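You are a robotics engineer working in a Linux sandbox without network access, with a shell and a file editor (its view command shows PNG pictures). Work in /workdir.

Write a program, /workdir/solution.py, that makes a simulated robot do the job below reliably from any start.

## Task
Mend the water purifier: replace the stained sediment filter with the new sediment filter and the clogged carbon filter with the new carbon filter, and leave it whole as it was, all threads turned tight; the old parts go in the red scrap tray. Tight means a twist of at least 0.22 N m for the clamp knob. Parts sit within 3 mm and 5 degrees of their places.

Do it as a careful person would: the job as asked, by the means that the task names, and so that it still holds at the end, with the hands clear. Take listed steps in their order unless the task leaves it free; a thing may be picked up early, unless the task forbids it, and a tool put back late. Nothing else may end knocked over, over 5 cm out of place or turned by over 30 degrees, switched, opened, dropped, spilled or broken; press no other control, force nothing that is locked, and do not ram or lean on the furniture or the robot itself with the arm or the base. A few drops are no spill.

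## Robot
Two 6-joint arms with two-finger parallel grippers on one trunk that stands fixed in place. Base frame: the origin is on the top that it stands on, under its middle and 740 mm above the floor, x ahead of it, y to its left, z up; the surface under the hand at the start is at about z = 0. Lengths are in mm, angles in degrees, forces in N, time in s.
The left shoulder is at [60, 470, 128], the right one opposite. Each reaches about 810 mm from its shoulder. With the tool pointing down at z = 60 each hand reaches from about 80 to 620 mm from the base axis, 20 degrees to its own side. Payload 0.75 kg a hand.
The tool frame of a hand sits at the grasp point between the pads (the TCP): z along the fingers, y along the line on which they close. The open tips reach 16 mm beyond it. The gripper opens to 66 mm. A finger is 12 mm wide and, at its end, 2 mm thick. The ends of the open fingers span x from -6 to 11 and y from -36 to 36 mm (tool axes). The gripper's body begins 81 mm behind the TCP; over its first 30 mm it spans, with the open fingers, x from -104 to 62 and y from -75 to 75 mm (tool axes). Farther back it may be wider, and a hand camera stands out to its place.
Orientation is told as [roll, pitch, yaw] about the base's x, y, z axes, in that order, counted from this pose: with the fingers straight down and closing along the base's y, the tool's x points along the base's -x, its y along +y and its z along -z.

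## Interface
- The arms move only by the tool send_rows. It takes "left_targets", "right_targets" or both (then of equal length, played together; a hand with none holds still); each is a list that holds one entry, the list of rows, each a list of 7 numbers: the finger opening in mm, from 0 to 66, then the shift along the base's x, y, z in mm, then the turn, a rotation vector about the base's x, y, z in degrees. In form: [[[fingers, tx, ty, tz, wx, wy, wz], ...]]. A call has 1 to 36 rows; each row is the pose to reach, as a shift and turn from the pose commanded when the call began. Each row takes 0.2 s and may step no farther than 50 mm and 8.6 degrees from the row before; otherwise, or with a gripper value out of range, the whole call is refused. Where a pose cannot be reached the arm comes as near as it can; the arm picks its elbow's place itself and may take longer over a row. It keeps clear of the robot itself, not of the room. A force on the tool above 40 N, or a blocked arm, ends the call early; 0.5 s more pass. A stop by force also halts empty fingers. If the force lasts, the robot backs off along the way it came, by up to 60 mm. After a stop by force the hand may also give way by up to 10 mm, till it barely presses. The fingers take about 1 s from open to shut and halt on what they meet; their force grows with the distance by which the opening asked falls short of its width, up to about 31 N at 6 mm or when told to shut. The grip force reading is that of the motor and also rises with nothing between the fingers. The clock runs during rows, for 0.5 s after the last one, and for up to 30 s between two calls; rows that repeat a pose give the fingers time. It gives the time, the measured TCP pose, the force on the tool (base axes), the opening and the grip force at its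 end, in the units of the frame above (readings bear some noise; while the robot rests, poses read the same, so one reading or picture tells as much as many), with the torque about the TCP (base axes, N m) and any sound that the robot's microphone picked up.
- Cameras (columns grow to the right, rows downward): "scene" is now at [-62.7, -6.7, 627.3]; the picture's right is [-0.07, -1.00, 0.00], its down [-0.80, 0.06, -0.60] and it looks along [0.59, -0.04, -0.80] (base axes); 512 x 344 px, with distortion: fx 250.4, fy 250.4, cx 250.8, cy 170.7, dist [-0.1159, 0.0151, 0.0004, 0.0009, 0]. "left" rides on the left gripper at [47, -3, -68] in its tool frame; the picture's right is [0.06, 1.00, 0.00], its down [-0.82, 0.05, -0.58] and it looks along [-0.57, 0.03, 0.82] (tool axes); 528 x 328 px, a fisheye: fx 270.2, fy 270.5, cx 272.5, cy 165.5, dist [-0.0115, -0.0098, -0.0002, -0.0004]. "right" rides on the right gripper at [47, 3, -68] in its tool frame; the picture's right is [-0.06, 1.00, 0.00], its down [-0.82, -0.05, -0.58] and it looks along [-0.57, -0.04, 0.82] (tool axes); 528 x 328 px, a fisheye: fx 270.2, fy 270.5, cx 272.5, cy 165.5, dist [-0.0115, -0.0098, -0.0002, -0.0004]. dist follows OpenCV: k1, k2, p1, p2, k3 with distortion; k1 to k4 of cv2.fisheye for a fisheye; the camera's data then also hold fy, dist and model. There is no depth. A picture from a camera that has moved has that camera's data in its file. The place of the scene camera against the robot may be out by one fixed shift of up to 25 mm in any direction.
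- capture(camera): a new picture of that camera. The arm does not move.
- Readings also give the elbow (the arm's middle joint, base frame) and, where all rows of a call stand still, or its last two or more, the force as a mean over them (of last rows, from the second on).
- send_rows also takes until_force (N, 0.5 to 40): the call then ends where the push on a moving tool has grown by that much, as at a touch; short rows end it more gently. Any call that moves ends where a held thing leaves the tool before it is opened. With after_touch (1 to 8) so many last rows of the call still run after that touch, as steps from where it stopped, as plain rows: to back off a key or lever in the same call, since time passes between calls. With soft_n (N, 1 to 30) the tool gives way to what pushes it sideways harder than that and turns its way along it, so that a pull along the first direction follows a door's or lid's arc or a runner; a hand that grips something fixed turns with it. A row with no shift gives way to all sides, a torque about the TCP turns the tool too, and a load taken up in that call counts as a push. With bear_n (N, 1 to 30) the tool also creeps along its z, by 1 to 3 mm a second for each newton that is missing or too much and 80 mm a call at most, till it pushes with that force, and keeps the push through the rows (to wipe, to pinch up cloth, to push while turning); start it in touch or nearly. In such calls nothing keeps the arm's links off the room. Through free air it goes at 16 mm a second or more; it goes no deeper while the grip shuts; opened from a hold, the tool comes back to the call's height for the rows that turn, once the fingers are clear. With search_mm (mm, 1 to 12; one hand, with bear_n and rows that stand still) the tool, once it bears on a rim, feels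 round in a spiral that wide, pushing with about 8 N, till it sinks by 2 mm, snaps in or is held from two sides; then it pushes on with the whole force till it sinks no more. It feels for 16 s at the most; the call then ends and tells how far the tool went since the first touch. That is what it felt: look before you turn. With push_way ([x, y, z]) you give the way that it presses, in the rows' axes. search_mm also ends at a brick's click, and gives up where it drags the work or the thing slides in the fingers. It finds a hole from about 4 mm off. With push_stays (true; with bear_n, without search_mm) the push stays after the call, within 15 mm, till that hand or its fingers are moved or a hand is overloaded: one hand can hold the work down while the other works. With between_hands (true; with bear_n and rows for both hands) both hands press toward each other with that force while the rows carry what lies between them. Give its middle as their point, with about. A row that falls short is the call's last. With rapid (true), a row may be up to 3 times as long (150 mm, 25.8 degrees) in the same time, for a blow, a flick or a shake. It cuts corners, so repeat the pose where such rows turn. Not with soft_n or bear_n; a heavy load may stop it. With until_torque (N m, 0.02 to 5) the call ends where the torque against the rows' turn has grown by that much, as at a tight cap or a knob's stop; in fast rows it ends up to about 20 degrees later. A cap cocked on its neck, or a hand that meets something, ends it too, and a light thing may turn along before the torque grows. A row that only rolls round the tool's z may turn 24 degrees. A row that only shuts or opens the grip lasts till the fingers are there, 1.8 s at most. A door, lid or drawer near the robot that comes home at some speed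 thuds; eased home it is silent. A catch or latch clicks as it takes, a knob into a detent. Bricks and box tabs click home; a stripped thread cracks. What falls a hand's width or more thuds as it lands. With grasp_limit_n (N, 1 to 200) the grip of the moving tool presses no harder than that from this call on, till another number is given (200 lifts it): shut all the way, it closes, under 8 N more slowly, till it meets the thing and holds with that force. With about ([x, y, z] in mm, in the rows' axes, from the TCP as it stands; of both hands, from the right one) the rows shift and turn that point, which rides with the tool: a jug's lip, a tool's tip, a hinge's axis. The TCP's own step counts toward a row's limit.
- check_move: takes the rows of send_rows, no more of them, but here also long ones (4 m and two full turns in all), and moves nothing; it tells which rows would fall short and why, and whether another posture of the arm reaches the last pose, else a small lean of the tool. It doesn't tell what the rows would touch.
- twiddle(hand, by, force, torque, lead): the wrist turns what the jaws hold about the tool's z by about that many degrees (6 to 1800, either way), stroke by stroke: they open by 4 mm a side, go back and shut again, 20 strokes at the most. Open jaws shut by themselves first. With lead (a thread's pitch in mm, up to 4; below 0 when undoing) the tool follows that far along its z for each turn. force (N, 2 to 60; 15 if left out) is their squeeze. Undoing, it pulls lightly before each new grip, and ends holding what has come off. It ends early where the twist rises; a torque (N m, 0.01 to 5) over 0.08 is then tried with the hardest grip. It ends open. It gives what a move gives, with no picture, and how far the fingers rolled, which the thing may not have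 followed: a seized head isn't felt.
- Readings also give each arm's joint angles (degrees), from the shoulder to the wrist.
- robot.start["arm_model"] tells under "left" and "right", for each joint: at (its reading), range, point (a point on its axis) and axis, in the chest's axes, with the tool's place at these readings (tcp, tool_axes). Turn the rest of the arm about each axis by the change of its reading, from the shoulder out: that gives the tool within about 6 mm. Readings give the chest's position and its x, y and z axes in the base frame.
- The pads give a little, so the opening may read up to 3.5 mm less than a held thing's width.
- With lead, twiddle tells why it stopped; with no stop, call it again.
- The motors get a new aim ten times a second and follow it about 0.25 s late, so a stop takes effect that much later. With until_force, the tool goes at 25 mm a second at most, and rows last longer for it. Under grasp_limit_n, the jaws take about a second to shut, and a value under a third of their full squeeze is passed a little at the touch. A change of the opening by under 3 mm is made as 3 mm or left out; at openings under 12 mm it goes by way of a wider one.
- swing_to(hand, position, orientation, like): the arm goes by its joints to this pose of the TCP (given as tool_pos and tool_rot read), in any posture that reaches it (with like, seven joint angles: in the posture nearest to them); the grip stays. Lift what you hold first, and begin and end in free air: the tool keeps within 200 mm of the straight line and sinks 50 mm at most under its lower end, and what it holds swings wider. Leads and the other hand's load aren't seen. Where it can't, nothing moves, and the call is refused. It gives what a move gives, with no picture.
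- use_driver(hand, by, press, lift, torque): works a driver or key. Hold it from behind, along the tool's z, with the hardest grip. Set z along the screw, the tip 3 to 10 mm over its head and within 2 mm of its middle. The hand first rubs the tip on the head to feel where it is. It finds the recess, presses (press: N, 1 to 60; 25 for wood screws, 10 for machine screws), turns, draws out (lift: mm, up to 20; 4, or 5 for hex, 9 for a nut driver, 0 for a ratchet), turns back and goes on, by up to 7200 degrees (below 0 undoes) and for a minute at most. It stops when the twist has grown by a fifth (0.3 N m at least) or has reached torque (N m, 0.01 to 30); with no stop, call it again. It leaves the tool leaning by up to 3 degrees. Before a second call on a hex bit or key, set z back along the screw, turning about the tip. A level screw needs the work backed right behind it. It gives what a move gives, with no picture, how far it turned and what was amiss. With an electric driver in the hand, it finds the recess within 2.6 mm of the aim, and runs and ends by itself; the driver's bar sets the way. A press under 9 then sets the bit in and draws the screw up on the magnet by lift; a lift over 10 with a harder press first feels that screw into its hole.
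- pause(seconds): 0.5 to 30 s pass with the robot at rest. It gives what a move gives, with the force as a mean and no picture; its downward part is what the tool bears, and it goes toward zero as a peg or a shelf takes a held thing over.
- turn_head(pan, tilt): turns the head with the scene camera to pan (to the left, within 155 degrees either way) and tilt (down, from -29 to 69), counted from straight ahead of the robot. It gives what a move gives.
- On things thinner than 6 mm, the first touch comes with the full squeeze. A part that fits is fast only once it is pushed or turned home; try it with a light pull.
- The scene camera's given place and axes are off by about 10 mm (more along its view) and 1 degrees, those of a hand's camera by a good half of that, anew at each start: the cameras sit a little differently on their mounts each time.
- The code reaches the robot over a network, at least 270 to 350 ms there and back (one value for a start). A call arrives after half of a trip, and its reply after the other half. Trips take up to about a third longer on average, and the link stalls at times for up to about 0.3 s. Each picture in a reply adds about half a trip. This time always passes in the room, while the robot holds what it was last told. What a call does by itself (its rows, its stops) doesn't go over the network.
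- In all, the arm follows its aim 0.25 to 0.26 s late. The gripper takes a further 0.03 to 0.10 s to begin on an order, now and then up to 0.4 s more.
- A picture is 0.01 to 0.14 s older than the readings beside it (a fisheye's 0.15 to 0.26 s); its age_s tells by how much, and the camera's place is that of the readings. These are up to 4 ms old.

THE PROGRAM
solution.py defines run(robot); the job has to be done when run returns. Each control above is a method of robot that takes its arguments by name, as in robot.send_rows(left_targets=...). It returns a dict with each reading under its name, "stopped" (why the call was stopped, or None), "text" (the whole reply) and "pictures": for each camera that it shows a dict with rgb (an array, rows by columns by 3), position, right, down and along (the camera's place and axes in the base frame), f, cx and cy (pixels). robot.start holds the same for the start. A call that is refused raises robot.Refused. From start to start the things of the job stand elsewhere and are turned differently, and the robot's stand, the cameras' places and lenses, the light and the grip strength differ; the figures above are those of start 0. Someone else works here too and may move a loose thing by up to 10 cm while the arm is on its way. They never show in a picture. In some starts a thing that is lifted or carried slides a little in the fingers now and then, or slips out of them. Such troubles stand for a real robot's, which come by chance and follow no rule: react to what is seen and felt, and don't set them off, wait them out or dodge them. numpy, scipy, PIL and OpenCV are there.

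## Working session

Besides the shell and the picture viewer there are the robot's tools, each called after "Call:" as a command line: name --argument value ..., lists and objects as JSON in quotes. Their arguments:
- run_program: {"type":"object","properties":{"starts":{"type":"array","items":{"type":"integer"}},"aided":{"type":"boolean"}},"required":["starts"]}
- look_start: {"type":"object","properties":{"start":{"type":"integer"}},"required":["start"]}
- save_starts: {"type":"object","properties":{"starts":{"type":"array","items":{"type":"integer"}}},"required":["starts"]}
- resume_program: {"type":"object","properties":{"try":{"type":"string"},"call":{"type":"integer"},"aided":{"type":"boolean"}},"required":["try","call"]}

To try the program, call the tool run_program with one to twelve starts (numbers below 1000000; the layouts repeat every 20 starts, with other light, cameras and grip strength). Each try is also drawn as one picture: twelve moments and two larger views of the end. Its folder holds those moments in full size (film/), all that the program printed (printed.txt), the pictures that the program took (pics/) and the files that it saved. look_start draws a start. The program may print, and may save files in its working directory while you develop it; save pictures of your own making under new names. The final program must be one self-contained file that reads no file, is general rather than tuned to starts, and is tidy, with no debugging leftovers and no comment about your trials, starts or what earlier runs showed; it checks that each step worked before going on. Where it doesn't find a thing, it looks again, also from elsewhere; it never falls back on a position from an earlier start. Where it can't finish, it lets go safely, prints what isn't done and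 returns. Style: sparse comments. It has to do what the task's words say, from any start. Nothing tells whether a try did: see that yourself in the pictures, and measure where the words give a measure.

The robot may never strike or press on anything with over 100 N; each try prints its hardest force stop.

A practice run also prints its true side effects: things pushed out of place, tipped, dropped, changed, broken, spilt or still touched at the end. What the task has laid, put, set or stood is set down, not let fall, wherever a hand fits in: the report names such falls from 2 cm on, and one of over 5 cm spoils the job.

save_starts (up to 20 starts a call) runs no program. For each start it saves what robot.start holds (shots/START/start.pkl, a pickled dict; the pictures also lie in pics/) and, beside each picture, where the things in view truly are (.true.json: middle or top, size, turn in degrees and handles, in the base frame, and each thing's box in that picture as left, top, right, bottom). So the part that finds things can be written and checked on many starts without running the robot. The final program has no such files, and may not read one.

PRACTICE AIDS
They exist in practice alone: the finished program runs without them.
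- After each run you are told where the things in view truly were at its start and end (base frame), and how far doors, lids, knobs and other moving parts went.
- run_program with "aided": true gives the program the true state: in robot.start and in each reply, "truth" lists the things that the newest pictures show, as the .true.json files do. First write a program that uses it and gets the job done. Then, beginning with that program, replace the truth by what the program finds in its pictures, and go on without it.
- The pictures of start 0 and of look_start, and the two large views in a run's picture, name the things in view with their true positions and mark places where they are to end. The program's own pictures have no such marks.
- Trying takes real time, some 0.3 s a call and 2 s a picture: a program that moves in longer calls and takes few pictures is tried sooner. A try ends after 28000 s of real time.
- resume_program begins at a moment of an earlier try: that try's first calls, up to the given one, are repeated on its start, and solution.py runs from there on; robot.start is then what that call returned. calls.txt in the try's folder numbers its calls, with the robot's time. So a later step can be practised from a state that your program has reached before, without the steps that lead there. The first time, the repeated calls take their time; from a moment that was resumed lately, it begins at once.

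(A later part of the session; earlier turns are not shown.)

```bash
cd /workdir; cat dev/refit.py; cat dev/p0_head.py dev/p1_geom.py dev/p2_pic.py dev/p3_fit.py dev/p4_parts.py
```

```text
# refit.py run-prefix... : replay logged wide searches with the present code
exec(open('/workdir/dev/tools.py').read())
def one(run):
    out=[]
    for n,rgb,clear,at,shapes,spots,period,camera,guess,a,o in pickle.load(open(f'/workdir/runs/{run}/fits.pkl','rb')):
        if a[0]<20: continue
        p=Picture.__new__(Picture); p.__dict__.update(at); p.rgb=rgb.astype('f4'); p.smooth=cv2.GaussianBlur(p.rgb,(0,0),.8)
        p.clear=np.unpackbits(clear)[:rgb.shape[0]*rgb.shape[1]].reshape(rgb.shape[:2])>0
        S=[]
        for c,v in shapes:
            s=globals()[c].__new__(globals()[c]); s.__dict__.update(v); S.append(s)
        m=Model(S,spots,period); m.hollow=len(S)==2 and spots[0][0]=='blue' and period==90
        f=locate(p,m,camera,guess,*a); d=norm(apply(f.pose,m.middle)-apply(o[0],m.middle))
        out.append((run,n,p.fisheye,spots[0][0],a,round(d,1),round(o[1],2),round(o[2],2),round(f[1],2),round(f[2],2)))
    return out
from multiprocessing import Pool
runs=[r.split('/')[-2] for a in sys.argv[1:] for r in sorted(glob.glob(f'/workdir/runs/{a}*/fits.pkl'))]
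t=time.time(); O=sum(Pool(2).map(one,runs,1),[]); print(len(O),'%.0fs'%(time.time()-t))
for o in O:
    if o[5]>4 and max(o[6],o[8])>.45 and not (o[0]=='081_start110' and o[1]>6): print(*o)
"""Replace the sediment and carbon filters of the water purifier.

Poses are 4 x 4 matrices in mm; angles are in degrees. The arms' readings are too coarse for this
job, so every part is measured in the hand's camera by fitting its outline to the picture.
"""
import collections
import copy
import functools
import itertools
import re

import cv2
import numpy as np
from scipy import ndimage
from scipy.optimize import least_squares
from scipy.spatial.transform import Rotation

# ---------------------------------------------------------------- geometry

X, Y, Z = np.eye(3)
DOWN, FLIP = np.diag([-1.0, 1, -1]), np.diag([1.0, -1, -1, 1])
SHOULDER = {'left': np.array([60.0, 470.0, 128.0]), 'right': np.array([60.0, -470.0, 128.0])}
OTHER = {'left': 'right', 'right': 'left'}
WRIST_TO_TCP = 199.7
ARM_SPAN = 605.9
JOINT_RANGE = np.array([-150, -95, 8, -110, 22, -165]), np.array([150, 64, 172, 110, 120, 165])
WORK_AREA = np.array([-30.0, -540]), np.array([570.0, 540])
inv = np.linalg.inv
norm = np.linalg.norm


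def rot(vector):
    return cv2.Rodrigues(np.radians(np.asarray(vector, float)))[0]


def rotvec(R):
    return np.degrees(Rotation.from_matrix(R).as_rotvec())


def pose(p=(0, 0, 0), R=None):
    T = np.eye(4)
    T[:3, 3] = p
    if R is not None:
        T[:3, :3] = R
    return T


def upright(x, y, z=0.0, yaw=0.0):
    return pose((x, y, z), rot(Z * yaw))


def shifted(T, by):
    return pose(by) @ T


def apply(T, points):
    return np.asarray(points, float) @ T[:3, :3].T + T[:3, 3]


def turned(R, centre):
    return pose(centre, R) @ pose(-centre)


def unit(v):
    return v / (norm(v, axis=-1, keepdims=True) + 1e-12)


def wrap(angle, period=360.0):
    return (angle + period / 2) % period - period / 2


def heading(v):
    return np.degrees(np.arctan2(v[1], v[0]))


def yaw_of(T):
    return heading(T[:3, 0])


def lean_of(T):
    return np.degrees(np.arccos(np.clip(T[2, 2], -1, 1)))


def align(a, b, share=1.0):
    """The smallest rotation that takes direction a to direction b, or a share of it."""
    axis = np.cross(a, b)
    return rot(unit(axis) * share * np.degrees(np.arctan2(norm(axis), np.dot(a, b))))


def bearing(hand, p):
    return heading(np.asarray(p)[:2] - SHOULDER[hand][:2])


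def pointing(yaw, tilt=0.0):
    """Fingers down, their tips swung forward by tilt along the heading yaw."""
    return rot(Z * yaw) @ rot(-Y * tilt) @ DOWN


def slack(hand, T):
    """How far the wrist is from the arm's full stretch at this tool pose."""
    return ARM_SPAN - norm(T[:3, 3] - T[:3, 2] * WRIST_TO_TCP - SHOULDER[hand])


def joints(hand, T):
    """The six joint angles of a tool pose, elbow up."""
    wrist = T[:3, 3] - T[:3, 2] * WRIST_TO_TCP - SHOULDER[hand]
    upper, crank = np.hypot(59.6, 300), np.degrees(np.arctan2(59.6, 300))
    bend = np.arccos(np.clip((wrist @ wrist - upper ** 2 - 300 ** 2) / (600 * upper), -1, 1))
    raised = np.arctan2(norm(wrist[:2]), wrist[2]) - np.arctan2(300 * np.sin(bend), upper + 300 * np.cos(bend))
    forearm = rot(Z * heading(wrist)) @ rot(Y * np.degrees(raised + bend))
    return np.array([heading(wrist), np.degrees(raised) - crank, np.degrees(bend) + crank,
                     *Rotation.from_matrix(forearm.T @ T[:3, :3]).as_euler('ZYZ', degrees=True)])


def tool_at(hand, q):
    upper = rot(Z * q[0]) @ rot(Y * q[1])
    forearm = upper @ rot(Y * q[2])
    R = forearm @ rot(Z * q[3]) @ rot(Y * q[4]) @ rot(Z * q[5])
    return pose(SHOULDER[hand] + upper @ [59.6, 0, 300] + forearm[:, 2] * 300 + R[:, 2] * WRIST_TO_TCP, R)


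def spin_of(hand, T):
    """The tool's turn about the vertical, counted from the arm's own plane."""
    flat = align(T[:3, 2], -Z) @ T[:3, :3]
    return wrap(heading(-flat[:, 0]) - bearing(hand, T[:3, 3] - T[:3, 2] * WRIST_TO_TCP))


def between(hand, A, B, share):
    """A pose on the straight way from A to B that keeps the wrist within its range."""
    p, z = A[:3, 3] + (B[:3, 3] - A[:3, 3]) * share, align(A[:3, 2], B[:3, 2], share) @ A[:3, 2]
    first, last = (bearing(hand, T[:3, 3] - T[:3, 2] * WRIST_TO_TCP) + spin_of(hand, T) for T in (A, B))
    return pose(p, align(-Z, z) @ pointing(first + (last - first) * share))


# ---------------------------------------------------------------- pictures

# Hue and its tolerance, then the ranges of saturation and of brightness.
TINTS = {'blue': (208, 20, 0.3, 1, 0.12, 1), 'red': (2, 9, 0.33, 1, 0.2, 1), 'purple': (290, 32, 0.15, 0.5, 0.25, 1),
         'green': (132, 25, 0.25, 1, 0.08, 1), 'pink': (322, 22, 0.14, 0.7, 0.2, 1), 'brown': (27, 12, 0.3, 1, 0.08, 1),
         'white': (0, 180, 0, 0.2, 0.5, 1), 'grey': (0, 180, 0, 0.22, 0.14, 0.9), 'dark': (0, 180, 0, 0.34, 0, 0.6),
         'soot': (0, 180, 0, 0.34, 0.08, 0.85)}
UNKNOWN = 0.35


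class Picture:
    def __init__(self, data):
        self.rgb = data['rgb'].astype(np.float32)
        self.smooth = cv2.GaussianBlur(self.rgb, (0, 0), 0.8)
        self.focal = np.array([data['f'], data['fy']])
        self.centre = np.array([data['cx'], data['cy']])
        self.dist = np.asarray(data['dist'], float)
        self.fisheye = data['model'] == 'fisheye'
        u, _, vt = np.linalg.svd(np.array([data['right'], data['down'], data['along']]).T)
        self.pose = pose(data['position'], u @ vt)
        self.size = self.rgb.shape[1::-1]
        cols, rows = np.meshgrid(np.arange(self.size[0]), np.arange(self.size[1]))
        radius = np.hypot(cols - self.centre[0], rows - self.centre[1])
        self.clear = (cols > 2) & (rows > 2) & (cols < self.size[0] - 3) & (rows < self.size[1] - 3)
        if self.fisheye:
            self.clear &= radius < 268

    def altered(self, **changes):
        other = copy.copy(self)
        vars(other).update({'tints': self.tints, **changes})
        vars(other).pop('edge_maps', None)
        return other

    def shrunk(self, scale):
        shrink = lambda image: cv2.resize(image.astype(np.float32), None, fx=scale, fy=scale, interpolation=cv2.INTER_AREA)
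        clear = shrink(self.clear) > 0.9
        return self.altered(rgb=shrink(self.rgb), smooth=shrink(self.smooth), tints=np.array([shrink(tint) for tint in self.tints]),
                            clear=clear, size=clear.shape[::-1], focal=self.focal * scale, centre=(self.centre + 0.5) * scale - 0.5)

    def warmth(self):
        """The picture without its shading, in which a white thing shows only its silhouette."""
        warm = 100 + 120 * (self.smooth[..., [0] * 3] - self.smooth[..., [2] * 3]) / (self.smooth.max(-1, keepdims=True) + 15)
        return self.altered(rgb=warm, smooth=warm)

    def changes(self, before):
        """The picture with only what differs from an earlier one."""
        change = np.log((self.smooth + 15) / (before.smooth + 15))
        changed = ndimage.binary_opening(norm(change - np.median(change, (0, 1)), axis=-1) > 0.2, np.ones((3, 3)))
        changed = ndimage.binary_dilation(changed, iterations=6)
        return self.altered(tints=self.tints * changed, clear=self.clear & changed)

    def project(self, P):
        """Camera frame to pixels."""
        k = self.dist
        if self.fisheye:
            r = np.hypot(P[..., 0], P[..., 1]) + 1e-9
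            angle = np.arctan2(r, P[..., 2])
            t = np.minimum(angle, 1.4) ** 2
            gain = angle * (1 + t * (k[0] + t * (k[1] + t * (k[2] + t * k[3])))) / r
        else:
            depth = np.maximum(P[..., 2], 1.0)
            t = np.minimum((P[..., 0] ** 2 + P[..., 1] ** 2) / depth ** 2, 3.0)
            gain = (1 + t * (k[0] + t * (k[1] + t * k[4]))) / depth
        return P[..., :2] * gain[..., None] * self.focal + self.centre

    def rays(self, pixels):
        """Pixels to unit directions in the camera frame."""
        xy = (np.asarray(pixels, float) - self.centre) / self.focal
        seen = norm(xy, axis=-1) + 1e-9
        k = self.dist if self.fisheye else self.dist[[0, 1, 4, 4]] * [1, 1, 1, 0]
        r = seen
        for _ in range(12):
            t = r * r
            r = seen / (1 + t * (k[0] + t * (k[1] + t * (k[2] + t * k[3]))))
        angle = r if self.fisheye else np.arctan(r)
        return np.concatenate([xy * (np.sin(angle) / seen)[..., None], np.cos(angle)[..., None]], -1)

    def shows(self, uv):
        cols = np.clip(np.rint(uv[..., 0]).astype(int), 0, self.size[0] - 1)
        rows = np.clip(np.rint(uv[..., 1]).astype(int), 0, self.size[1] - 1)
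        return self.clear[rows, cols]

    def colours(self, uv):
        flat = np.asarray(uv, np.float32).reshape(len(uv), -1, 2)
        found = cv2.remap(self.smooth, flat, None, cv2.INTER_LINEAR, borderMode=cv2.BORDER_REPLICATE)
        return found.reshape(*np.shape(uv)[:-1], 3)

    def outline(self, points, tangents):
        """Pixels and picture normals of edge points given in the camera frame."""
        uv = self.project(points)
        along = unit(self.project(points + 0.2 * tangents) - uv)
        return uv, along[:, ::-1] * [1, -1]

    def crossings(self, uv, normals, reach, sign=0):
        """Offsets and strengths (0 to 1) of the picture's edges along each normal."""
        steps = np.arange(-reach - 1, reach + 1.01, 0.5)
        line = uv[:, None] + steps[:, None] * normals[:, None]
        aside = normals[:, None, ::-1] * [1.5, -1.5]
        profile = (self.colours(line) + self.colours(line + aside) + self.colours(line - aside)) / 3
        change = profile[:, 2:] - profile[:, :-2]
        slope = norm(change, axis=-1)
        slope[np.reshape(sign, (-1, 1)) * change.sum(-1) < 0] = 0
        before, at, after = slope[:, :-2], slope[:, 1:-1], slope[:, 2:]
        peak = (at >= before) & (at > after) & self.shows(line[:, 2:-2])
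        offsets = steps[2:-2] + 0.25 * (before - after) / np.minimum(before - 2 * at + after, -1e-6) * peak
        contrast = np.maximum(at - 1.5, 0) / (profile[:, 2:-2].mean(-1) + 30)
        return offsets, peak * contrast / (contrast + 0.08)

    def tints(self):
        """How well each pixel matches each tint, from 0 to 1."""
        hue, saturation, value = cv2.split(cv2.cvtColor(self.smooth / 255, cv2.COLOR_RGB2HSV))
        saturation = saturation * np.minimum(value / 0.15, 1)
        beyond = [np.max([(np.abs(wrap(hue - middle)) - tolerance) / 10, (pale - saturation) / 0.08,
                          (saturation - deep) / 0.08, (dark - value) / 0.1, (value - bright) / 0.12], 0)
                  for middle, tolerance, pale, deep, dark, bright in TINTS.values()]
        glare = self.smooth.min(-1) > 235
        return np.where(self.clear, np.clip(1 - np.array(beyond), UNKNOWN * glare, 1), UNKNOWN)

    def sample(self, maps, layers, points):
        """Values of stacked maps at points given in the camera frame."""
        uv = np.rint(self.project(points.astype(np.float32))).astype(int)
        return maps[layers, np.clip(uv[..., 1], 0, self.size[1] - 1), np.clip(uv[..., 0], 0, self.size[0] - 1)]

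    def edge_maps(self):
        """Nearness to an edge, for each of eight directions of its normal."""
        soft = cv2.GaussianBlur(self.rgb, (0, 0), 1.2)
        dx, dy = (cv2.Sobel(soft, cv2.CV_32F, i, 1 - i, scale=1 / 8) for i in (1, 0))
        light = soft.mean(-1) + 30
        maps = []
        for a in np.arange(8) * np.pi / 8:
            across = norm(dx * np.cos(a) + dy * np.sin(a), axis=-1)
            along = norm(dy * np.cos(a) - dx * np.sin(a), axis=-1)
            contrast = (np.maximum(across - 1.5 * along - 1.0, 0) / light).astype(np.float32)
            strength = contrast / (contrast + 0.06) * self.clear
            strength = cv2.GaussianBlur(cv2.dilate(strength, np.ones((3, 3))), (0, 0), 1.5)
            maps.append(np.where(self.clear, strength, 0.2))
        return np.array(maps, np.float32)


# ---------------------------------------------------------------- outline fitting

def line(a, b, spacing):
    a, b = np.asarray(a, float), np.asarray(b, float)
    n = max(2, int(norm(b - a) / spacing))
    return a + (b - a) * ((np.arange(n) + 0.5) / n)[:, None], np.tile(unit(b - a), (n, 1))


def stack(edges):
    return tuple(np.vstack(column) for column in zip(*edges))


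class Cylinder:
    def __init__(self, radius, z0, z1, at=(0, 0), edges='top side foot', solid=True):
        self.radius, self.z0, self.z1, self.edges, self.solid = radius, z0, z1, edges, solid
        self.at = np.array([*at, 0.0])

    def rim(self, z, n=24):
        a = np.arange(n) * 2 * np.pi / n
        out = np.stack([np.cos(a), np.sin(a), 0 * a], 1)
        return self.at + self.radius * out + Z * z, np.cross(Z, out)

    def corners(self):
        return np.vstack([self.rim(self.z0)[0], self.rim(self.z1)[0]])

    def gap(self, points):
        return norm((points - self.at)[..., :2], axis=-1) - self.radius

    def outline(self, eye):
        n = int(max(12, 2.2 * self.radius))
        parts = []
        for name, z, facing in (('top', self.z1, 0), ('foot', self.z0, 0), ('back', self.z1, -1), ('front', self.z0, 1), ('front', self.z1, 1)):
            if name in self.edges:
                points, tangents = self.rim(z, n)
                shown = facing * ((points - self.at) * (eye - points))[:, :2].sum(1) >= 0
                parts.append((points[shown], tangents[shown]))
        toward = eye - self.at
        distance = norm(toward[:2])
        if 'side' in self.edges and distance > self.radius + 2:
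            for side in (1, -1):
                a = np.arctan2(toward[1], toward[0]) + side * np.arccos(self.radius / distance)
                p = self.at + self.radius * np.array([np.cos(a), np.sin(a), 0])
                parts.append(line(p + Z * self.z0, p + Z * self.z1, 4.0))
        return parts

    def crossing(self, points, rays):
< truncated lines 342-502 >
    """The best shifts of the outline across the picture, as (score, pose)."""
    points, tangents = edges(inv(T)[:3, 3])
    placed = apply(T, points)
    uv, normals = picture.outline(placed, tangents @ T[:3, :3].T)
    near = (placed[:, 2] > 0) & (np.abs(uv - np.divide(picture.size, 2)) < np.divide(picture.size, 2) + window).all(1)
    if near.sum() < 8:
        return []
    uv, normals = uv[near], normals[near]
    way = np.rint(np.arctan2(normals[:, 1], normals[:, 0]) / np.pi * 8).astype(int) % 8
    steps = np.arange(-window, window + 1, 2)
    cols, rows = (np.clip(np.rint(uv[:, i, None] + steps).astype(int), 0, picture.size[i] - 1) for i in (0, 1))
    score = (picture.edge_maps[way[:, None, None], rows[:, :, None], cols[:, None, :]] - 0.2).sum(0) / np.sqrt(len(uv))
    peaks = np.argwhere(score == ndimage.maximum_filter(score, 5))
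    middle = np.median(uv, 0)
    found = []
    for r, c in sorted(peaks, key=lambda rc: -score[tuple(rc)])[:keep]:
        turn = align(picture.rays(middle), picture.rays(middle + steps[[c, r]]))
        found.append((score[r, c], pose(R=turn) @ T))
    return found


def steps(limit, step):
    n = int(np.ceil(limit / step - 0.3))
    return np.linspace(-limit, limit, 2 * n + 1) if n > 0 else np.zeros(1)


def sweep(picture, model, camera, guess, radius, lift, turn, keep):
    """Try the guess shifted on a grid and turned about the vertical. Gives the best few as (score, pose)."""
    middle, level = apply(guess, model.middle), abs(guess[2, 2]) > 0.999
    grain = 3 * norm(apply(camera @ guess, Z * model.height)) / picture.focal[0]
    across = steps(radius, grain)
    shifts = np.stack(np.meshgrid(across, across, steps(lift, 2 * grain), indexing='ij'), -1)
    places = middle[:2] + shifts[..., :2]
    inside = ((places > WORK_AREA[0]) & (places < WORK_AREA[1])).all(-1)
    offsets = (shifts @ camera[:3, :3].T)[..., None, :]
    period, lever = (model.period, model.radius) if level else (360, max(model.radius, model.height / 2))
    poses = [turned(rot(Z * yaw), middle) @ guess for yaw in steps(min(turn, period / 2), 1.5 * np.degrees(grain / lever))]
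    scores = []
    for T in camera @ poses:
        points, tints = model.dots(inv(T)[:3, 3])
        thin = slice(None, None, len(points) // 50 + 1)
        score = 0.5 * picture.sample(picture.tints, tints[thin], apply(T, points[thin]) + offsets).mean(-1)
        points, tangents = model.edges(inv(T)[:3, 3])
        uv, normals = picture.outline(apply(T, points), tangents @ T[:3, :3].T)
        near = np.flatnonzero((np.abs(uv - picture.centre) < picture.centre + 40).all(1))
        near = near[::len(near) // 130 + 1]
        ways = np.rint(np.arctan2(normals[near, 1], normals[near, 0]) / np.pi * 8).astype(int) % 8
        score += picture.sample(picture.edge_maps, ways, apply(T, points[near]) + offsets).sum(-1) / max(len(near), 30)
        scores.append(score * inside)
    scores = np.array(scores)
    peaks = np.argwhere(scores == ndimage.maximum_filter(scores, 5))
    return [(scores[tuple(i)], shifted(poses[i[0]], shifts[tuple(i[1:])]))
            for i in peaks[np.argsort(-scores[tuple(peaks.T)])[:keep]]]


Fit = collections.namedtuple('Fit', 'pose share tint')


def judge(picture, model, guess, spread, reaches=(5, 3.5, 2.5, 2)):
    """Refine a guess in the camera frame. Gives the pose and the shares of matched edge and tint."""
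    T, share, count = refine(picture, model.edges, guess, guess, spread, reaches)
    points, tints = model.dots(inv(T)[:3, 3])
    shown = picture.shows(picture.project(apply(T, points)))
    tint = picture.sample(picture.tints, tints[shown], apply(T, points[shown])).mean() if shown.sum() > 2 else 0.0
    return Fit(T, share * min(count / 30, 1), tint)


def merit(fit):
    return fit.share + 0.5 * fit.tint


def suited(picture, model, T):
    return picture.warmth() if model.hollow and inv(T)[2, 3] < 0 else picture


def locate(picture, model, camera, guess, radius, lift, turn, lean):
    """Search a picture for a thing near a guess. Gives the best fit."""
    picture = suited(picture, model, camera @ guess)
    guesses = [guess]
    near = 25 * norm(apply(camera @ guess, Z * model.height)) / picture.focal[0]
    if radius > near:
        guesses += [T for _, T in sweep(coarse(picture, model, camera @ guess), model, camera, guess, radius, 0, turn, 4)]
    starts = [start for T in guesses for start in sweep(picture, model, camera, T, min(radius, near), lift, turn, 2)]
    spread = [15, 15, lift + 1, lean, lean, max(lean, 5) if model.period else 0.01]
    reaches = (9, 6, 4, 2.5, 2) if lean > 5 else (5, 3.5, 2.5, 2)
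    starts = [T for _, T in sorted(starts, key=lambda start: -start[0])[:4]]
    return max((judge(picture, model, camera @ T, spread, reaches) for T in (*starts, guess)), key=merit)


def coarse(picture, model, T, radius=24):
    """The picture, shrunk so that the thing at this pose has about this radius in pixels."""
    return picture.shrunk(min(radius * norm(apply(T, model.middle)) / max(model.radius, model.height / 2) / picture.focal[0], 1))


def appraise(picture, model, T):
    """Fit a rough pose in the camera frame. Gives the fit and its credit, below 0 if the picture speaks against it."""
    spread = [10, 10, 10, 8, 8, 6] if model.period else [10, 10, 10, 4, 4, 0.01]
    picture = suited(picture, model, T)
    small = coarse(picture, model, T)
    T, share, _ = judge(picture, model, judge(small, model, T, spread).pose, spread)
    eye = inv(T)[:3, 3]
    cells = np.unique(np.rint(small.project(apply(T, model.edges(eye)[0])) / 1.7), axis=0) * 1.7
    points, tints = model.dots(eye)
    inside, tint = small.sample(small.tints, tints, apply(T, points)).mean(), np.bincount(tints).argmax()
    colour = np.median(small.colours(small.project(apply(T, points[tints == tint]))), 0)
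    body = np.zeros(small.clear.shape, np.uint8)
    cv2.fillConvexPoly(body, cv2.convexHull(np.rint(small.project(apply(T, model.corners))).astype(np.int32)), 1)
    around = (np.abs(ndimage.distance_transform_edt(1 - body) - 4) < 2) & small.clear
    alike = np.exp(-(norm(np.log((small.smooth[around] + 15) / (colour + 15)), axis=-1) / 0.6) ** 2)
    outside = small.tints[tint][around] @ alike / (around.sum() + 100)
    return T, (share - 0.5) * small.shows(cells).sum() / np.sqrt(100 * len(cells)) + 0.6 * (inside - UNKNOWN - outside)


def drift(before, after, model, guess):
    """How a thing has shifted and turned from one picture to another, and how well their edges then agree."""
    A, B = (locate(picture, model, inv(picture.pose), guess, 50, 8, 30, 1).pose for picture in (before, after))
    points, tangents = model.edges(inv(A)[:3, 3])

    def slopes(picture, T):
        uv, normals = picture.outline(apply(T, points), tangents @ T[:3, :3].T)
        slope = np.diff(np.log(picture.colours(uv[:, None] + steps(4, 1)[:, None] * normals[:, None]) + 15), axis=1)
        return unit((slope / (norm(slope, axis=(1, 2), keepdims=True) + 0.25)).ravel())

    wanted, fits = slopes(before, A), []
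    for T in (A, B):
        for _ in range(12):
            gains = np.array([slopes(after, nudged(T, step)) - slopes(after, nudged(T, -step)) for step in np.eye(6) / 2])
            T = nudged(T, np.linalg.solve(gains @ gains.T + np.eye(6) / 1e4, gains @ (wanted - slopes(after, T))))
        fits.append((difference(before.pose @ A, after.pose @ T), wanted @ slopes(after, T)))
    return max(fits, key=lambda fit: fit[1])


TIP_NEAR, TIP_FAR = np.array([8.69, 0.1, 16.08]), np.array([-1.49, -0.04, 15.91])
FINGER_INSIDE, FINGER_OUTSIDE = np.array([-0.364, 0.101, -1]), np.array([0.18, 0.509, -1])


def finger_outline(opening):
    parts = [line(TIP_NEAR + 20 * FINGER_OUTSIDE, TIP_NEAR + 1.5 * FINGER_OUTSIDE, 1.5),
             line(TIP_NEAR - X, TIP_FAR + X, 1.0),
             line(TIP_FAR + 1.5 * FINGER_INSIDE, TIP_FAR + 45 * FINGER_INSIDE, 2.5)]
    points, tangents = stack(parts)
    points = points + Y * opening / 2
    return np.vstack([points, points * [1, -1, 1]]), np.vstack([tangents, tangents * [-1, 1, -1]])


def hide_fingers(picture, tool, opening):
    knuckle = TIP_NEAR + 19 * FINGER_OUTSIDE
    path = [knuckle + Y * 250, knuckle + Y * 60, knuckle, TIP_NEAR, TIP_FAR, TIP_FAR + 80 * FINGER_INSIDE]
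    points = np.vstack([np.linspace(a, b, 8) for a, b in zip(path, path[1:])]) + Y * opening / 2
    for side in (1, -1):
        uv = picture.project(apply(tool, points * [1, side, 1]))
        border = picture.centre[0] + side * 400
        hide(picture, np.vstack([uv, [uv[-1, 0], 400], [border, 400], [border, uv[0, 1]]]))


def find_fingers(picture, rough, opening):
    """The tool's true pose in its camera's frame, from the fingers' outline, and the share of it that matches."""
    edges = lambda eye: finger_outline(opening)
    best = rough, 0.0
    for _ in range(2):
        starts = [start for depth in steps(27, 3) for start in slide(picture, edges, shifted(best[0], Z * depth), 64, 2)]
        fits = [refine(picture, edges, pose(T[:3, 3], rough[:3, :3]), rough, [5, 5, 7, 0.3, 0.3, 0.4], sign=-1)[:2]
                for _, T in sorted(starts, key=lambda start: -start[0])[:12]]
        best = max(best, *fits, key=lambda fit: fit[1])
    return best


# ---------------------------------------------------------------- the parts

def circle(radius, z, n=8):
    return Cylinder(radius, z, z).rim(z, n)[0]


def square(half, z):
    return np.array([[x, y, z] for x in (-half, 0, half) for y in (-half, 0, half) if x or y], float)


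def ring(radius, z):
    return Cylinder(radius, z, z, edges='top', solid=False)


def filter_model(tint):
    spots = np.vstack([circle(5, 100, 4), circle(12, 100), circle(12, 0), *(circle(22, z, 5) for z in (35, 60))])
    return Model([Cylinder(22, 3, 97, edges='side foot back'), Cylinder(19.5, 0, 100, edges='top'), ring(22, 76), ring(22, 86)],
                 [(tint, spots)], 0, [ring(19.5, 0), ring(22, 14), ring(22, 24)])


def tray_model(tint, height):
    spots = np.vstack([square(30, 4), square(58, 4), Box(70, 0, height - 3).corners()[1::2]])
    return Model([Box(75, 0, height, edges='top', solid=False, chamfer=16)], [(tint, spots)], 90)


SOCKETS = {'sediment': np.array([-38.0, -38, 26]), 'carbon': np.array([38.0, -38, 26]),
           'membrane': np.array([38.0, 38, 26]), 'mineral': np.array([-38.0, 38, 26])}
COVER = Model([Box(75, 0, 56.5), Cylinder(17, 63, 76.25, edges='top side')],
              [('blue', np.vstack([circle(4, 78, 4), circle(11, 78, 12)])),
               ('white', np.vstack([square(35, 56.5), square(66, 56.5), square(75, 28), square(35, 0), square(70, 0)]))], 90, hollow=True)
COVER_OUTLINE = Model([Box(74.6, 0, 53.5, edges='back side foot'), COVER.shapes[1]], [], 90)
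HEAD = Model([Box(70, 7, 13, edges='top foot'), Cylinder(20.5, 13, 33), ring(4.6, 33),
              *(Cylinder(27.75, 0, 7, at[:2], '', False) for at in SOCKETS.values())],
             [('grey', np.vstack([circle(14, 33, 4), *(square(half, z) for half in (45, 64) for z in (7, 13))]))], 90,
             [ring(4.6, 7), *(Cylinder(radius, 0, 7, at[:2], edges, False) for at in SOCKETS.values()
                              for radius, edges in ((27.75, 'front'), (23, 'back')))])
KNOB = Model([Cylinder(18, 4, 21, edges='top side'), ring(4.2, 21), Cylinder(11, 0, 4, edges='')],
             [('dark', np.vstack([circle(7, 21, 5), circle(13, 21, 10), circle(18, 12), circle(14, 4)]))], 0,
             [ring(18, 4), ring(4.2, 0), Cylinder(11, 0, 4, edges='front')])

HEAD_SEAT, KNOB_SEAT, COVER_SEAT = Z * 119, Z * 152, Z * 125
PITCH, THREAD, SWEEP, TWIST = 1.25, 7.5, 330.0, 0.3
STROKE = PITCH * SWEEP / 360
BASE = Box(74.5, 0, 26, edges='top', chamfer=8)
TAP, TAP_ON_ANY_SIDE = Box((32, 14), 0, 125, (100, 0), '', False), [Box(half, 0, 125, (0, 0), '', False) for half in ((132, 14), (14, 132))]
ROD = Cylinder(4, 26, 164.5, edges='top side')
CLOSED_BODY = Model([BASE, *TAP_ON_ANY_SIDE, ROD, Box(56, 26, 126, edges='')], [('white', square(69, 26))], 90)
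STRIPPED_BODY = Model([*CLOSED_BODY.shapes[:-1], *(Cylinder(22, 26, 126, at[:2], 'top') for at in SOCKETS.values())],
                      CLOSED_BODY.spots, 90)
OPEN_BODY = Model([BASE, TAP, ROD, *(Cylinder(27.75, 26, 37.5, at[:2], edges='top') for at in SOCKETS.values())],
                  [('white', square(69, 26))], 360)
FILTER_TOP = Model([ring(19.5, 100)], [], 0)

ROBOT = [Cylinder(55, 0, 45), Cylinder(32, 0, 700), *(Cylinder(72, 0, 700, at[:2]) for at in SHOULDER.values())]
ROBOT_FEET = [ROBOT[0], *(Cylinder(80, 0, 100, at[:2]) for at in SHOULDER.values())]
PAD = np.array([2.5, 0, 13])


def off_robot(points):
    return np.min([np.maximum(shape.gap(points), points[..., 2] - shape.z1).min(-1) for shape in ROBOT], 0)


def holding(point, yaw, tilt):
    """The tool pose with the pads at a point."""
    return pose(point, pointing(yaw, tilt)) @ pose(-PAD)


YAWS = np.arange(0, 360, 15)
TURNS = np.array([upright(0, 0, 0, yaw) for yaw in YAWS])
HOLDS = np.array([[holding((0, 0, 0), yaw, tilt) for tilt in range(-40, 53, 4)] for yaw in YAWS])


class Grip:
    """Tool poses, in a thing's frame, that put the pads where it is width across. Drawn back by over, the hand is clear.

    The grip suits a thing that leans by about lean.
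    """

    def __init__(self, holds, width, over, lean=0):
        self.holds, self.width, self.over, self.lean = holds, width, over, lean
        self.opening = np.clip(width + 20, 40, 66)


def under_grip(point, width, over, tilt):
    """A grip from below that closes toward the thing's axis: on any of four sides or, on the axis, any way round."""
    across = [upright(*point, heading(point) + way) @ FLIP for way in (90, -90)]
    holds = np.array([holding((0, 0, 0), 0, lean) for lean in steps(tilt, 4)])
    turns = TURNS[::6] if any(point[:2]) else TURNS[:12]
    return Grip(np.array([turn @ T @ holds for turn in turns for T in across]), width, over, 180)


SIDE_GRIP = Grip(np.array([[holding(Z * 42, yaw, tilt) for tilt in range(74, 111, 4)] for yaw in range(-30, 31, 10)]), 44, 22, 90)


class Thing:
    """Something on the table. The pads take it at the height contact; depth frees it from its seat.

    When it is astray it may lean by about one of leans, and the grip fallen may be the only one left.
    """

    def __init__(self, name, own, contact=0, width=0, depth=0, leans=(0, 28, 58, 90), fallen=SIDE_GRIP):
        self.name, self.own, self.contact, self.depth, self.leans = name, own, contact, depth, leans
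        self.top, self.fallen = Grip(pose(Z * contact) @ HOLDS, width, own.height - contact), fallen
        self.pose, self.astray = upright(300, 0), False
        self.parts, self.views, self.missed = {}, {}, []

    @property
    def model(self):
        if self.astray:
            return self.own.whole()
        return functools.reduce(lambda model, part: model.joined(part.own, self.parts[part][:3, 3]), self.parts, self.own)

    @property
    def summit(self):
        return self.model.summit(self.pose)
```

```bash
cd /workdir; cat dev/p5_hand.py dev/p6_a_search.py; cat /tmp/refit.txt
```

```text
# ---------------------------------------------------------------- the hands

LENS = np.array([47.0, 0, -68])
SIGHT = rot(-Y * 22) @ Z
SLACK = 12.0
AWKWARD, RELAY = 60.0, 9.0
MEETING = np.array([260.0, 0, 330])


class Trouble(Exception):
    pass


def jaws(opening):
    return np.array([(x, side * (opening / 2 + y), 16 - back) for back in range(0, 90, 14) for side in (1, -1)
                     for x in (-3 - 0.36 * back, 10 + 0.18 * back) for y in (0, min(3 + back / 2, 42))])


def bite(grip):
    """Points in the space that the finger tips sweep as they close."""
    across = np.outer((0.5, -0.5), np.linspace(grip.width, grip.opening, 3))
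    return np.array(list(itertools.product((-3, 3.5, 10), across.flat, (2, 16))))


def hull(opening):
    """Points on the outside of the fingers, the gripper's body and the camera, in the tool frame."""
    body = itertools.product(np.linspace(-104, 62, 7), np.linspace(-75, 75, 7), [-81])
    return np.array([*jaws(opening), *body, *itertools.product((35, 66), (-20, 0, 20), [-60])])


class Hand:
    """One arm. Its pose is the reading, corrected by what its camera has shown of level things."""

    def __init__(self, robot, name, readings):
        self.robot, self.name, self.readings = robot, name, readings
        self.side = 1 if name == 'left' else -1
        self.opening = 66.0
        self.held, self.grip, self.grasp = None, None, np.eye(4)
        self.skew = np.eye(3)
        self.rise = 0.0
        self.aim = DOWN if norm(rotvec(DOWN @ self.reading[:3, :3].T)) < 3 else self.reading[:3, :3]
        self.mount = inv(Picture(robot.start['pictures'][name]).pose) @ self.reading

    def read(self, key):
        return np.asarray(self.readings[f'{self.name}_{key}'], float)

    def call(self, control, **arguments):
        reply = getattr(self.robot, control)(**arguments)
        self.readings.update(reply)
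        return reply

    @property
    def reading(self):
        return pose(self.read('tool_pos'), Rotation.from_euler('xyz', self.read('tool_rot'), degrees=True).as_matrix() @ DOWN)

    @property
    def width(self):
        return float(self.read('gripper_width'))

    @property
    def spin(self):
        """The wrist's roll about the tool's z."""
        return -self.side * self.read('joint angles')[6]

    @property
    def outside(self):
        """Points on the hand and its load, in the tool frame."""
        load = [shape.corners() * [share, share, 1] for shape in self.held.own.shapes for share in (1, 0.6, 0.2)]
        return np.vstack([hull(self.width), apply(self.grasp, np.vstack(load))])

    def about_wrist(self, T, skew, rise):
        wrist = T[:3, 3] - T[:3, 2] * WRIST_TO_TCP
        swing = rot(Z * bearing(self.name, wrist))
        R = swing @ skew @ swing.T @ T[:3, :3]
        return pose(wrist + R[:, 2] * WRIST_TO_TCP + Z * rise, R)

    @property
    def pose(self):
        return self.about_wrist(self.reading, self.skew, self.rise)

    def level(self, seen, height):
        """Correct the pose by a level thing at a known height, seen at this pose in the tool frame."""
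        T = self.reading
        swing = rot(Z * bearing(self.name, T[:3, 3] - T[:3, 2] * WRIST_TO_TCP))
        self.skew = swing.T @ align((T @ seen)[:3, 2], Z) @ swing
        self.rise += height - (self.pose @ seen)[2, 3]

    def send(self, path, **options):
        """Play tool poses as rows. The command keeps the lead that it now has over the reading."""
        now = self.reading
        swing = rot(Z * bearing(self.name, now[:3, 3]))
        lead = swing.T @ self.aim @ now[:3, :3].T @ swing
        rows, aims = [], []
        for T in path:
            T = self.about_wrist(T, self.skew.T, -self.rise)
            swing = rot(Z * bearing(self.name, T[:3, 3]))
            aims.append(swing @ lead @ swing.T @ T[:3, :3])
            turn = rotvec(aims[-1] @ self.aim.T)
            if rows and norm(turn) > 1 and norm(turn - rows[-1][4:]) > 180:
                turn = turn - 360 * unit(turn)
            rows.append([self.opening, *(T[:3, 3] - now[:3, 3]), *turn])
        reply = self.call('send_rows', **{f'{self.name}_targets': [np.round(rows, 3).tolist()]}, **options)
        short = re.search(r'out of reach.*?row (\d+)', reply['text'])
        now, aim = self.reading, aims[int(short[1]) - 1 if short else -1]
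        if 'now the measured' in (reply['stopped'] or ''):
            aim = now[:3, :3]
        elif reply['stopped'] or norm(rotvec(aim @ now[:3, :3].T)) > 4:
            aim = swing @ lead @ swing.T @ now[:3, :3]
        self.aim = aim
        if self.held and ('left the tool' in (reply['stopped'] or '') or self.width < max(self.grip.width - 12, 2.5)):
            thing, self.held = self.held, None
            thing.pose, thing.astray = self.pose @ self.grasp, True
            raise Trouble(f'the {thing.name} slipped out of the fingers')
        return reply

    def roll(self, target, by, climb=0.0, rate=20.0, **options):
        """Turn about the tool's own axis, starting from the pose target."""
        n = int(np.ceil(abs(by) / rate))
        shares = [*(np.arange(1, n + 1) / n), 1.0]
        return self.send([shifted(target, Z * climb * s) @ pose(R=rot(Z * by * s)) for s in shares], **options)

    def way(self, stations, step):
        """Rows through these poses, slower at both ends."""
        legs = list(zip([self.pose, *stations], stations))
        turn = lambda A, B: 5 * max(norm(difference(between(self.name, A, B, s), between(self.name, A, B, s + 0.2))[3:]) for s in (0, 0.8))
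        marks = np.cumsum([0] + [max(norm(B[:3, 3] - A[:3, 3]) / step, turn(A, B) / 7, 0.01) for A, B in legs])
        n = int(np.ceil(1.3 * marks[-1]))
        shares = np.arange(1, n + 1) / n
        places = np.interp(shares - 0.3 * np.sin(2 * np.pi * shares) / (2 * np.pi), marks / marks[-1], range(len(marks)))
        return [between(self.name, *legs[int(at)], at % 1) for at in np.minimum(places, len(legs) - 1e-6)]

    def shaken(self, path, sizes):
        """The path with each joint shaken a little, which frees it from its friction."""
        shakes = np.outer(sizes * (-1) ** np.arange(len(path)), [1, 1, -1, 1, -1, 1])
        angles = [joints(self.name, T) for T in path]
        return [T @ inv(tool_at(self.name, q)) @ tool_at(self.name, q + shake) for T, q, shake in zip(path, angles, shakes)]

    def go(self, target, step=25.0, shake=False, via=()):
        path = self.way([*via, target], step) + (self.shaken([target] * 12, np.linspace(0.9, 0.1, 12)) if shake else []) + [target]
        while path:
            if self.send(path[:36])['stopped']:
                raise Trouble(f'the {self.name} hand met something')
            if norm((self.pose - path[:36][-1])[:3, 3]) > 70:
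                raise Trouble(f'the {self.name} hand cannot reach so far')
            path = self.way(path[36:37], step) + path[37:] if path[36:] else []

    def settle(self, target, within, tries, step=25.0):
        for _ in range(tries):
            off = target[:3, 3] - self.pose[:3, 3]
            if norm(off * [1, 1, 0.25]) < within and norm(difference(self.pose, target)[3:]) < within:
                break
            self.go(shifted(target, -Z * np.clip(0.25 * off[2], -2, 2)), step, shake=True)

    def fingers(self, opening):
        self.opening = float(opening)
        return self.send([self.pose] * 3)

    def release(self):
        grip, self.held, self.grip = self.grip, None, None
        self.fingers(grip.opening)
        self.go(self.pose @ pose(-Z * (grip.over + 25)), 8)

    def reachable(self, T):
        """The pose, drawn back toward the shoulder as far as the arm's span and its wrist ask."""
        back = -(rot(Z * bearing(self.name, T[:3, 3])) @ X)
        for _ in range(60):
            if slack(self.name, T) > SLACK / 2 and joints(self.name, T)[4] < JOINT_RANGE[1][4]:
                break
            T = shifted(T, 5 * back)
        return T

    def travel(self, target, height):
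        """Up to a safe height, across, and down to the target."""
        start = self.pose
        for T in (shifted(T, Z * max(height - T[2, 3], 0)) for T in (start, target)):
            if min(norm(difference(T, end)) for end in (start, target)) > 8:
                self.go(self.reachable(T), 32)
        self.go(target, 32 if target[2, 3] > height - 8 else 20)

    def tilt_for(self, point, yaw):
        """The least tilt with which the pads reach a point."""
        for tilt in range(50):
            if slack(self.name, holding(point, yaw, tilt)) > SLACK:
                return tilt
        return 90

    def viewpoint(self, point, distance):
        for tilt in range(0 if norm((point - SHOULDER[self.name])[:2]) > 190 else -24, 60, 2):
            R = pointing(bearing(self.name, point), tilt)
            T = pose(point - R @ (LENS + distance * SIGHT), R)
            if slack(self.name, T) > SLACK:
                break
        return T

    def picture(self):
        picture = Picture(self.robot.capture(camera=self.name)['pictures'][self.name])
        hide_fingers(picture, self.mount, self.width)
        return picture

    def calibrate(self):
        """Find how the camera sits against the fingers; before another background, if they are hard to see."""
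        fits = []
        for _ in range(4):
            picture = Picture(self.robot.capture(camera=self.name)['pictures'][self.name])
            fits.append(find_fingers(picture, inv(picture.pose) @ self.reading, self.width))
            self.mount, share = max(fits, key=lambda fit: fit[1])
            if share > 0.86:
                return
            self.go(self.pose @ pose(R=rot(Z * 20 * self.side)))
        if share < 0.75:
            raise Trouble(f'the {self.name} camera cannot make out its fingers')

    def measure(self, picture, thing, guess, radius, lift, turn):
        model, camera = thing.model, self.mount @ inv(self.pose)
        if not thing.astray:
            return locate(picture, model, camera, guess, radius, lift, turn, 4 if model.period and not self.held else 1.5)
        middle = apply(guess, model.middle)
        facing = turned(align(Z, inv(camera)[:3, 3] - middle), middle)
        return locate(picture, model, camera @ facing, inv(facing) @ guess, radius, lift, turn, 1.5 if model.squat else 8)

    def look(self, thing, radius=12, lift=6, turn=4, picture=None):
        """Measure a thing near its last place. Tells whether it is there."""
        picture = picture or self.picture()
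        if self.held:
            hide_shapes(picture, self.held.own.shapes, self.mount @ self.grasp)
        T, share, tint = self.measure(picture, thing, thing.pose, radius, lift, turn)
        seen = inv(self.mount) @ T
        enough = 0.68 if tint < 0.45 else 0.38 if thing.astray and radius < 20 else 0.5
        found = share > enough and (thing.astray or lean_of(self.pose @ seen) < 8)
        if found and thing.astray:
            self.rise += thing.own.sunk(self.pose @ seen)
            thing.pose = self.pose @ seen
        elif found:
            self.adopt(thing, seen)
        return found

    def adopt(self, thing, seen):
        """Note where a standing thing is, given its pose in the tool frame."""
        self.level(seen, thing.pose[2, 3])
        T = self.pose @ seen
        thing.pose = upright(*T[:3, 3], yaw_of(T))
        thing.views[self.name] = thing.pose, self.skew, self.rise

    def recall(self, thing):
        """Take up again what this hand last measured at a thing."""
        if self.name in thing.views:
            thing.pose, self.skew, self.rise = thing.views[self.name]

    def inspect(self, picture=None):
        """Measure how the held thing sits in the fingers. Tells whether it could be seen."""
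        picture = picture or self.picture()
        model = self.held.own
        spread = [5, 5, 8, 6, 6, 6 if model.period else 0.01]
        for swings, enough in (((0, -4, 4), 0.45), ((-9, 9, -14, 14, -19, 19), 0.55)):
            guesses = [self.mount @ pose(Z * slid) @ turned(rot(Y * swing), PAD) @ self.grasp for slid in (0, 5) for swing in swings]
            T, share, _ = max((refine(picture, model.edges, guess, guess, spread) for guess in guesses), key=lambda fit: fit[1])
            if share > enough:
                self.grasp = inv(self.mount) @ T
                return True
        return False

# ---------------------------------------------------------------- stray things

class Lead(collections.namedtuple('Lead', 'pose credit support doubt')):
    """How a stray thing may lie. The credit sums all pictures; the support is that of the best close one."""

    @property
    def worth(self):
        return self.credit + self.support - self.doubt


class Search:
    def __init__(self, table, thing):
        self.table, self.thing, self.model, self.lost = table, thing, thing.model, thing.summit
        self.seat = (table.purifier.pose @ table.seats[thing])[:3, 3]
        self.zone = Box(2.8 * self.model.radius, 132, 132 + self.model.height) if self.seat[2] > 90 else Box(110, 26, 126)
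        self.views, self.leads = [], []

    def masked(self, picture, camera):
        """The picture with only the tints of the bare table, and with only those round the thing's seat."""
        low, top = copy.copy(picture), copy.copy(picture)
        hide_shapes(low, ROBOT_FEET, camera)
        for other in self.table.standing:
            hide_shapes(low, [shape for shape in other.model.shapes if shape.solid and shape.z1 > 10], camera @ other.pose)
        hide_shapes(top, [self.zone], camera @ self.table.purifier.pose)
        return [picture.altered(tints=np.where(shown, picture.tints, UNKNOWN)) for shown in (low.clear, ~top.clear)]

    def doubt(self, T):
        """Grows if the thing would lie inside a solid or the table, hang in the air, have gone far, or be where it was missed."""
        ground = lambda points: np.max([top * (gap < 3) for gap, top in self.table.gaps(points, solid=True)], 0)
        points, summit = apply(T, np.vstack([points for _, points in self.model.spots])), self.model.summit(T)
        buried = (points[:, 2] < ground(points) - 12) | (off_robot(points[:, None]) < -12)
        lowest = apply(T, self.model.corners)[:, 2].min()
        afloat = np.clip((max(lowest - ground(summit), 2 - lowest) - 20) / 25, 0, 1)
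        missed = sum(norm(summit - place) < 45 for place in self.thing.missed)
        return buried.mean() + afloat + max(norm((summit - self.lost)[:2]) - 150, 0) / 1000 + missed / 2

    def weigh(self, view, T, radius):
        camera, low, high = view
        if norm(apply(camera @ T, self.model.middle)) < self.model.radius + self.model.height / 2 + radius:
            return Lead(T, 0, 0, self.doubt(T))
        picture = high if apply(T, self.model.corners)[:, 2].min() > 0.68 * self.zone.z0 else low
        if radius:
            T = sweep(coarse(picture, self.model, camera @ T), self.model, camera, T, radius, 0, 0, 1)[0][1]
        T, credit = appraise(picture, self.model, camera @ T)
        T = self.model.levelled(inv(camera) @ T)
        return Lead(T, credit, max(credit * picture.fisheye, 0), self.doubt(T))

    def guesses(self, view, place, radius, lift):
        """Rough poses that suit a view: on the table round a place, and on the purifier."""
        camera, low, high = view
        model, grounds = self.model, [(low, place * [1, 1, 0], radius, lift, self.thing.leans)]
        if norm((self.seat - place)[:2]) < radius + 60:
            grounds.append((high, self.seat, 90, 20, (0, 15) if model.period else self.thing.leans))
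        for picture, foot, radius, lift, leans in grounds:
            for lean in leans:
                T, turn = model.stance(foot, lean), 90 if lean == 90 and not model.period else 180
                small = coarse(suited(picture, model, camera @ T), model, camera @ T, 18 if model.squat else 24)
                yield from (guess for _, guess in sweep(small, model, camera, T, radius, lift, turn, 3))

    def best(self, leads, count):
        """The best leads, but only a few for any one place."""
        kept = []
        for lead in sorted(leads, key=lambda lead: -lead.worth):
            if sum(norm(self.model.summit(lead.pose) - self.model.summit(other.pose)) < 45 for other in kept) < 4:
                kept.append(lead)
        return kept[:count]

    def add(self, picture, camera, place, radius, lift):
        view, leads = (camera, *self.masked(picture, camera)), []
        for old in self.leads:
            new = self.weigh(view, old.pose, 25)
            leads.append((new if new.credit - new.doubt > old.support - old.doubt else old)._replace(credit=old.credit + new.credit))
        for new in self.best([self.weigh(view, T, 0) for T in self.guesses(view, place, radius, lift)], 7):
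            leads.append(new._replace(credit=new.credit + sum(self.weigh(other, new.pose, 25).credit for other in self.views)))
        self.views.append(view)
        self.leads = self.best(leads, 12)

    def way_up(self, T):
        """A round thing looks much the same from both ends, and its plain top fits even where the sole is up."""
        credit = lambda end: max(self.weigh(view, end, 25).credit for view in self.views[2:]) - 0.06 * end[2, 2]
        return T if self.model.period else max(self.model.ends(T), key=credit)
```

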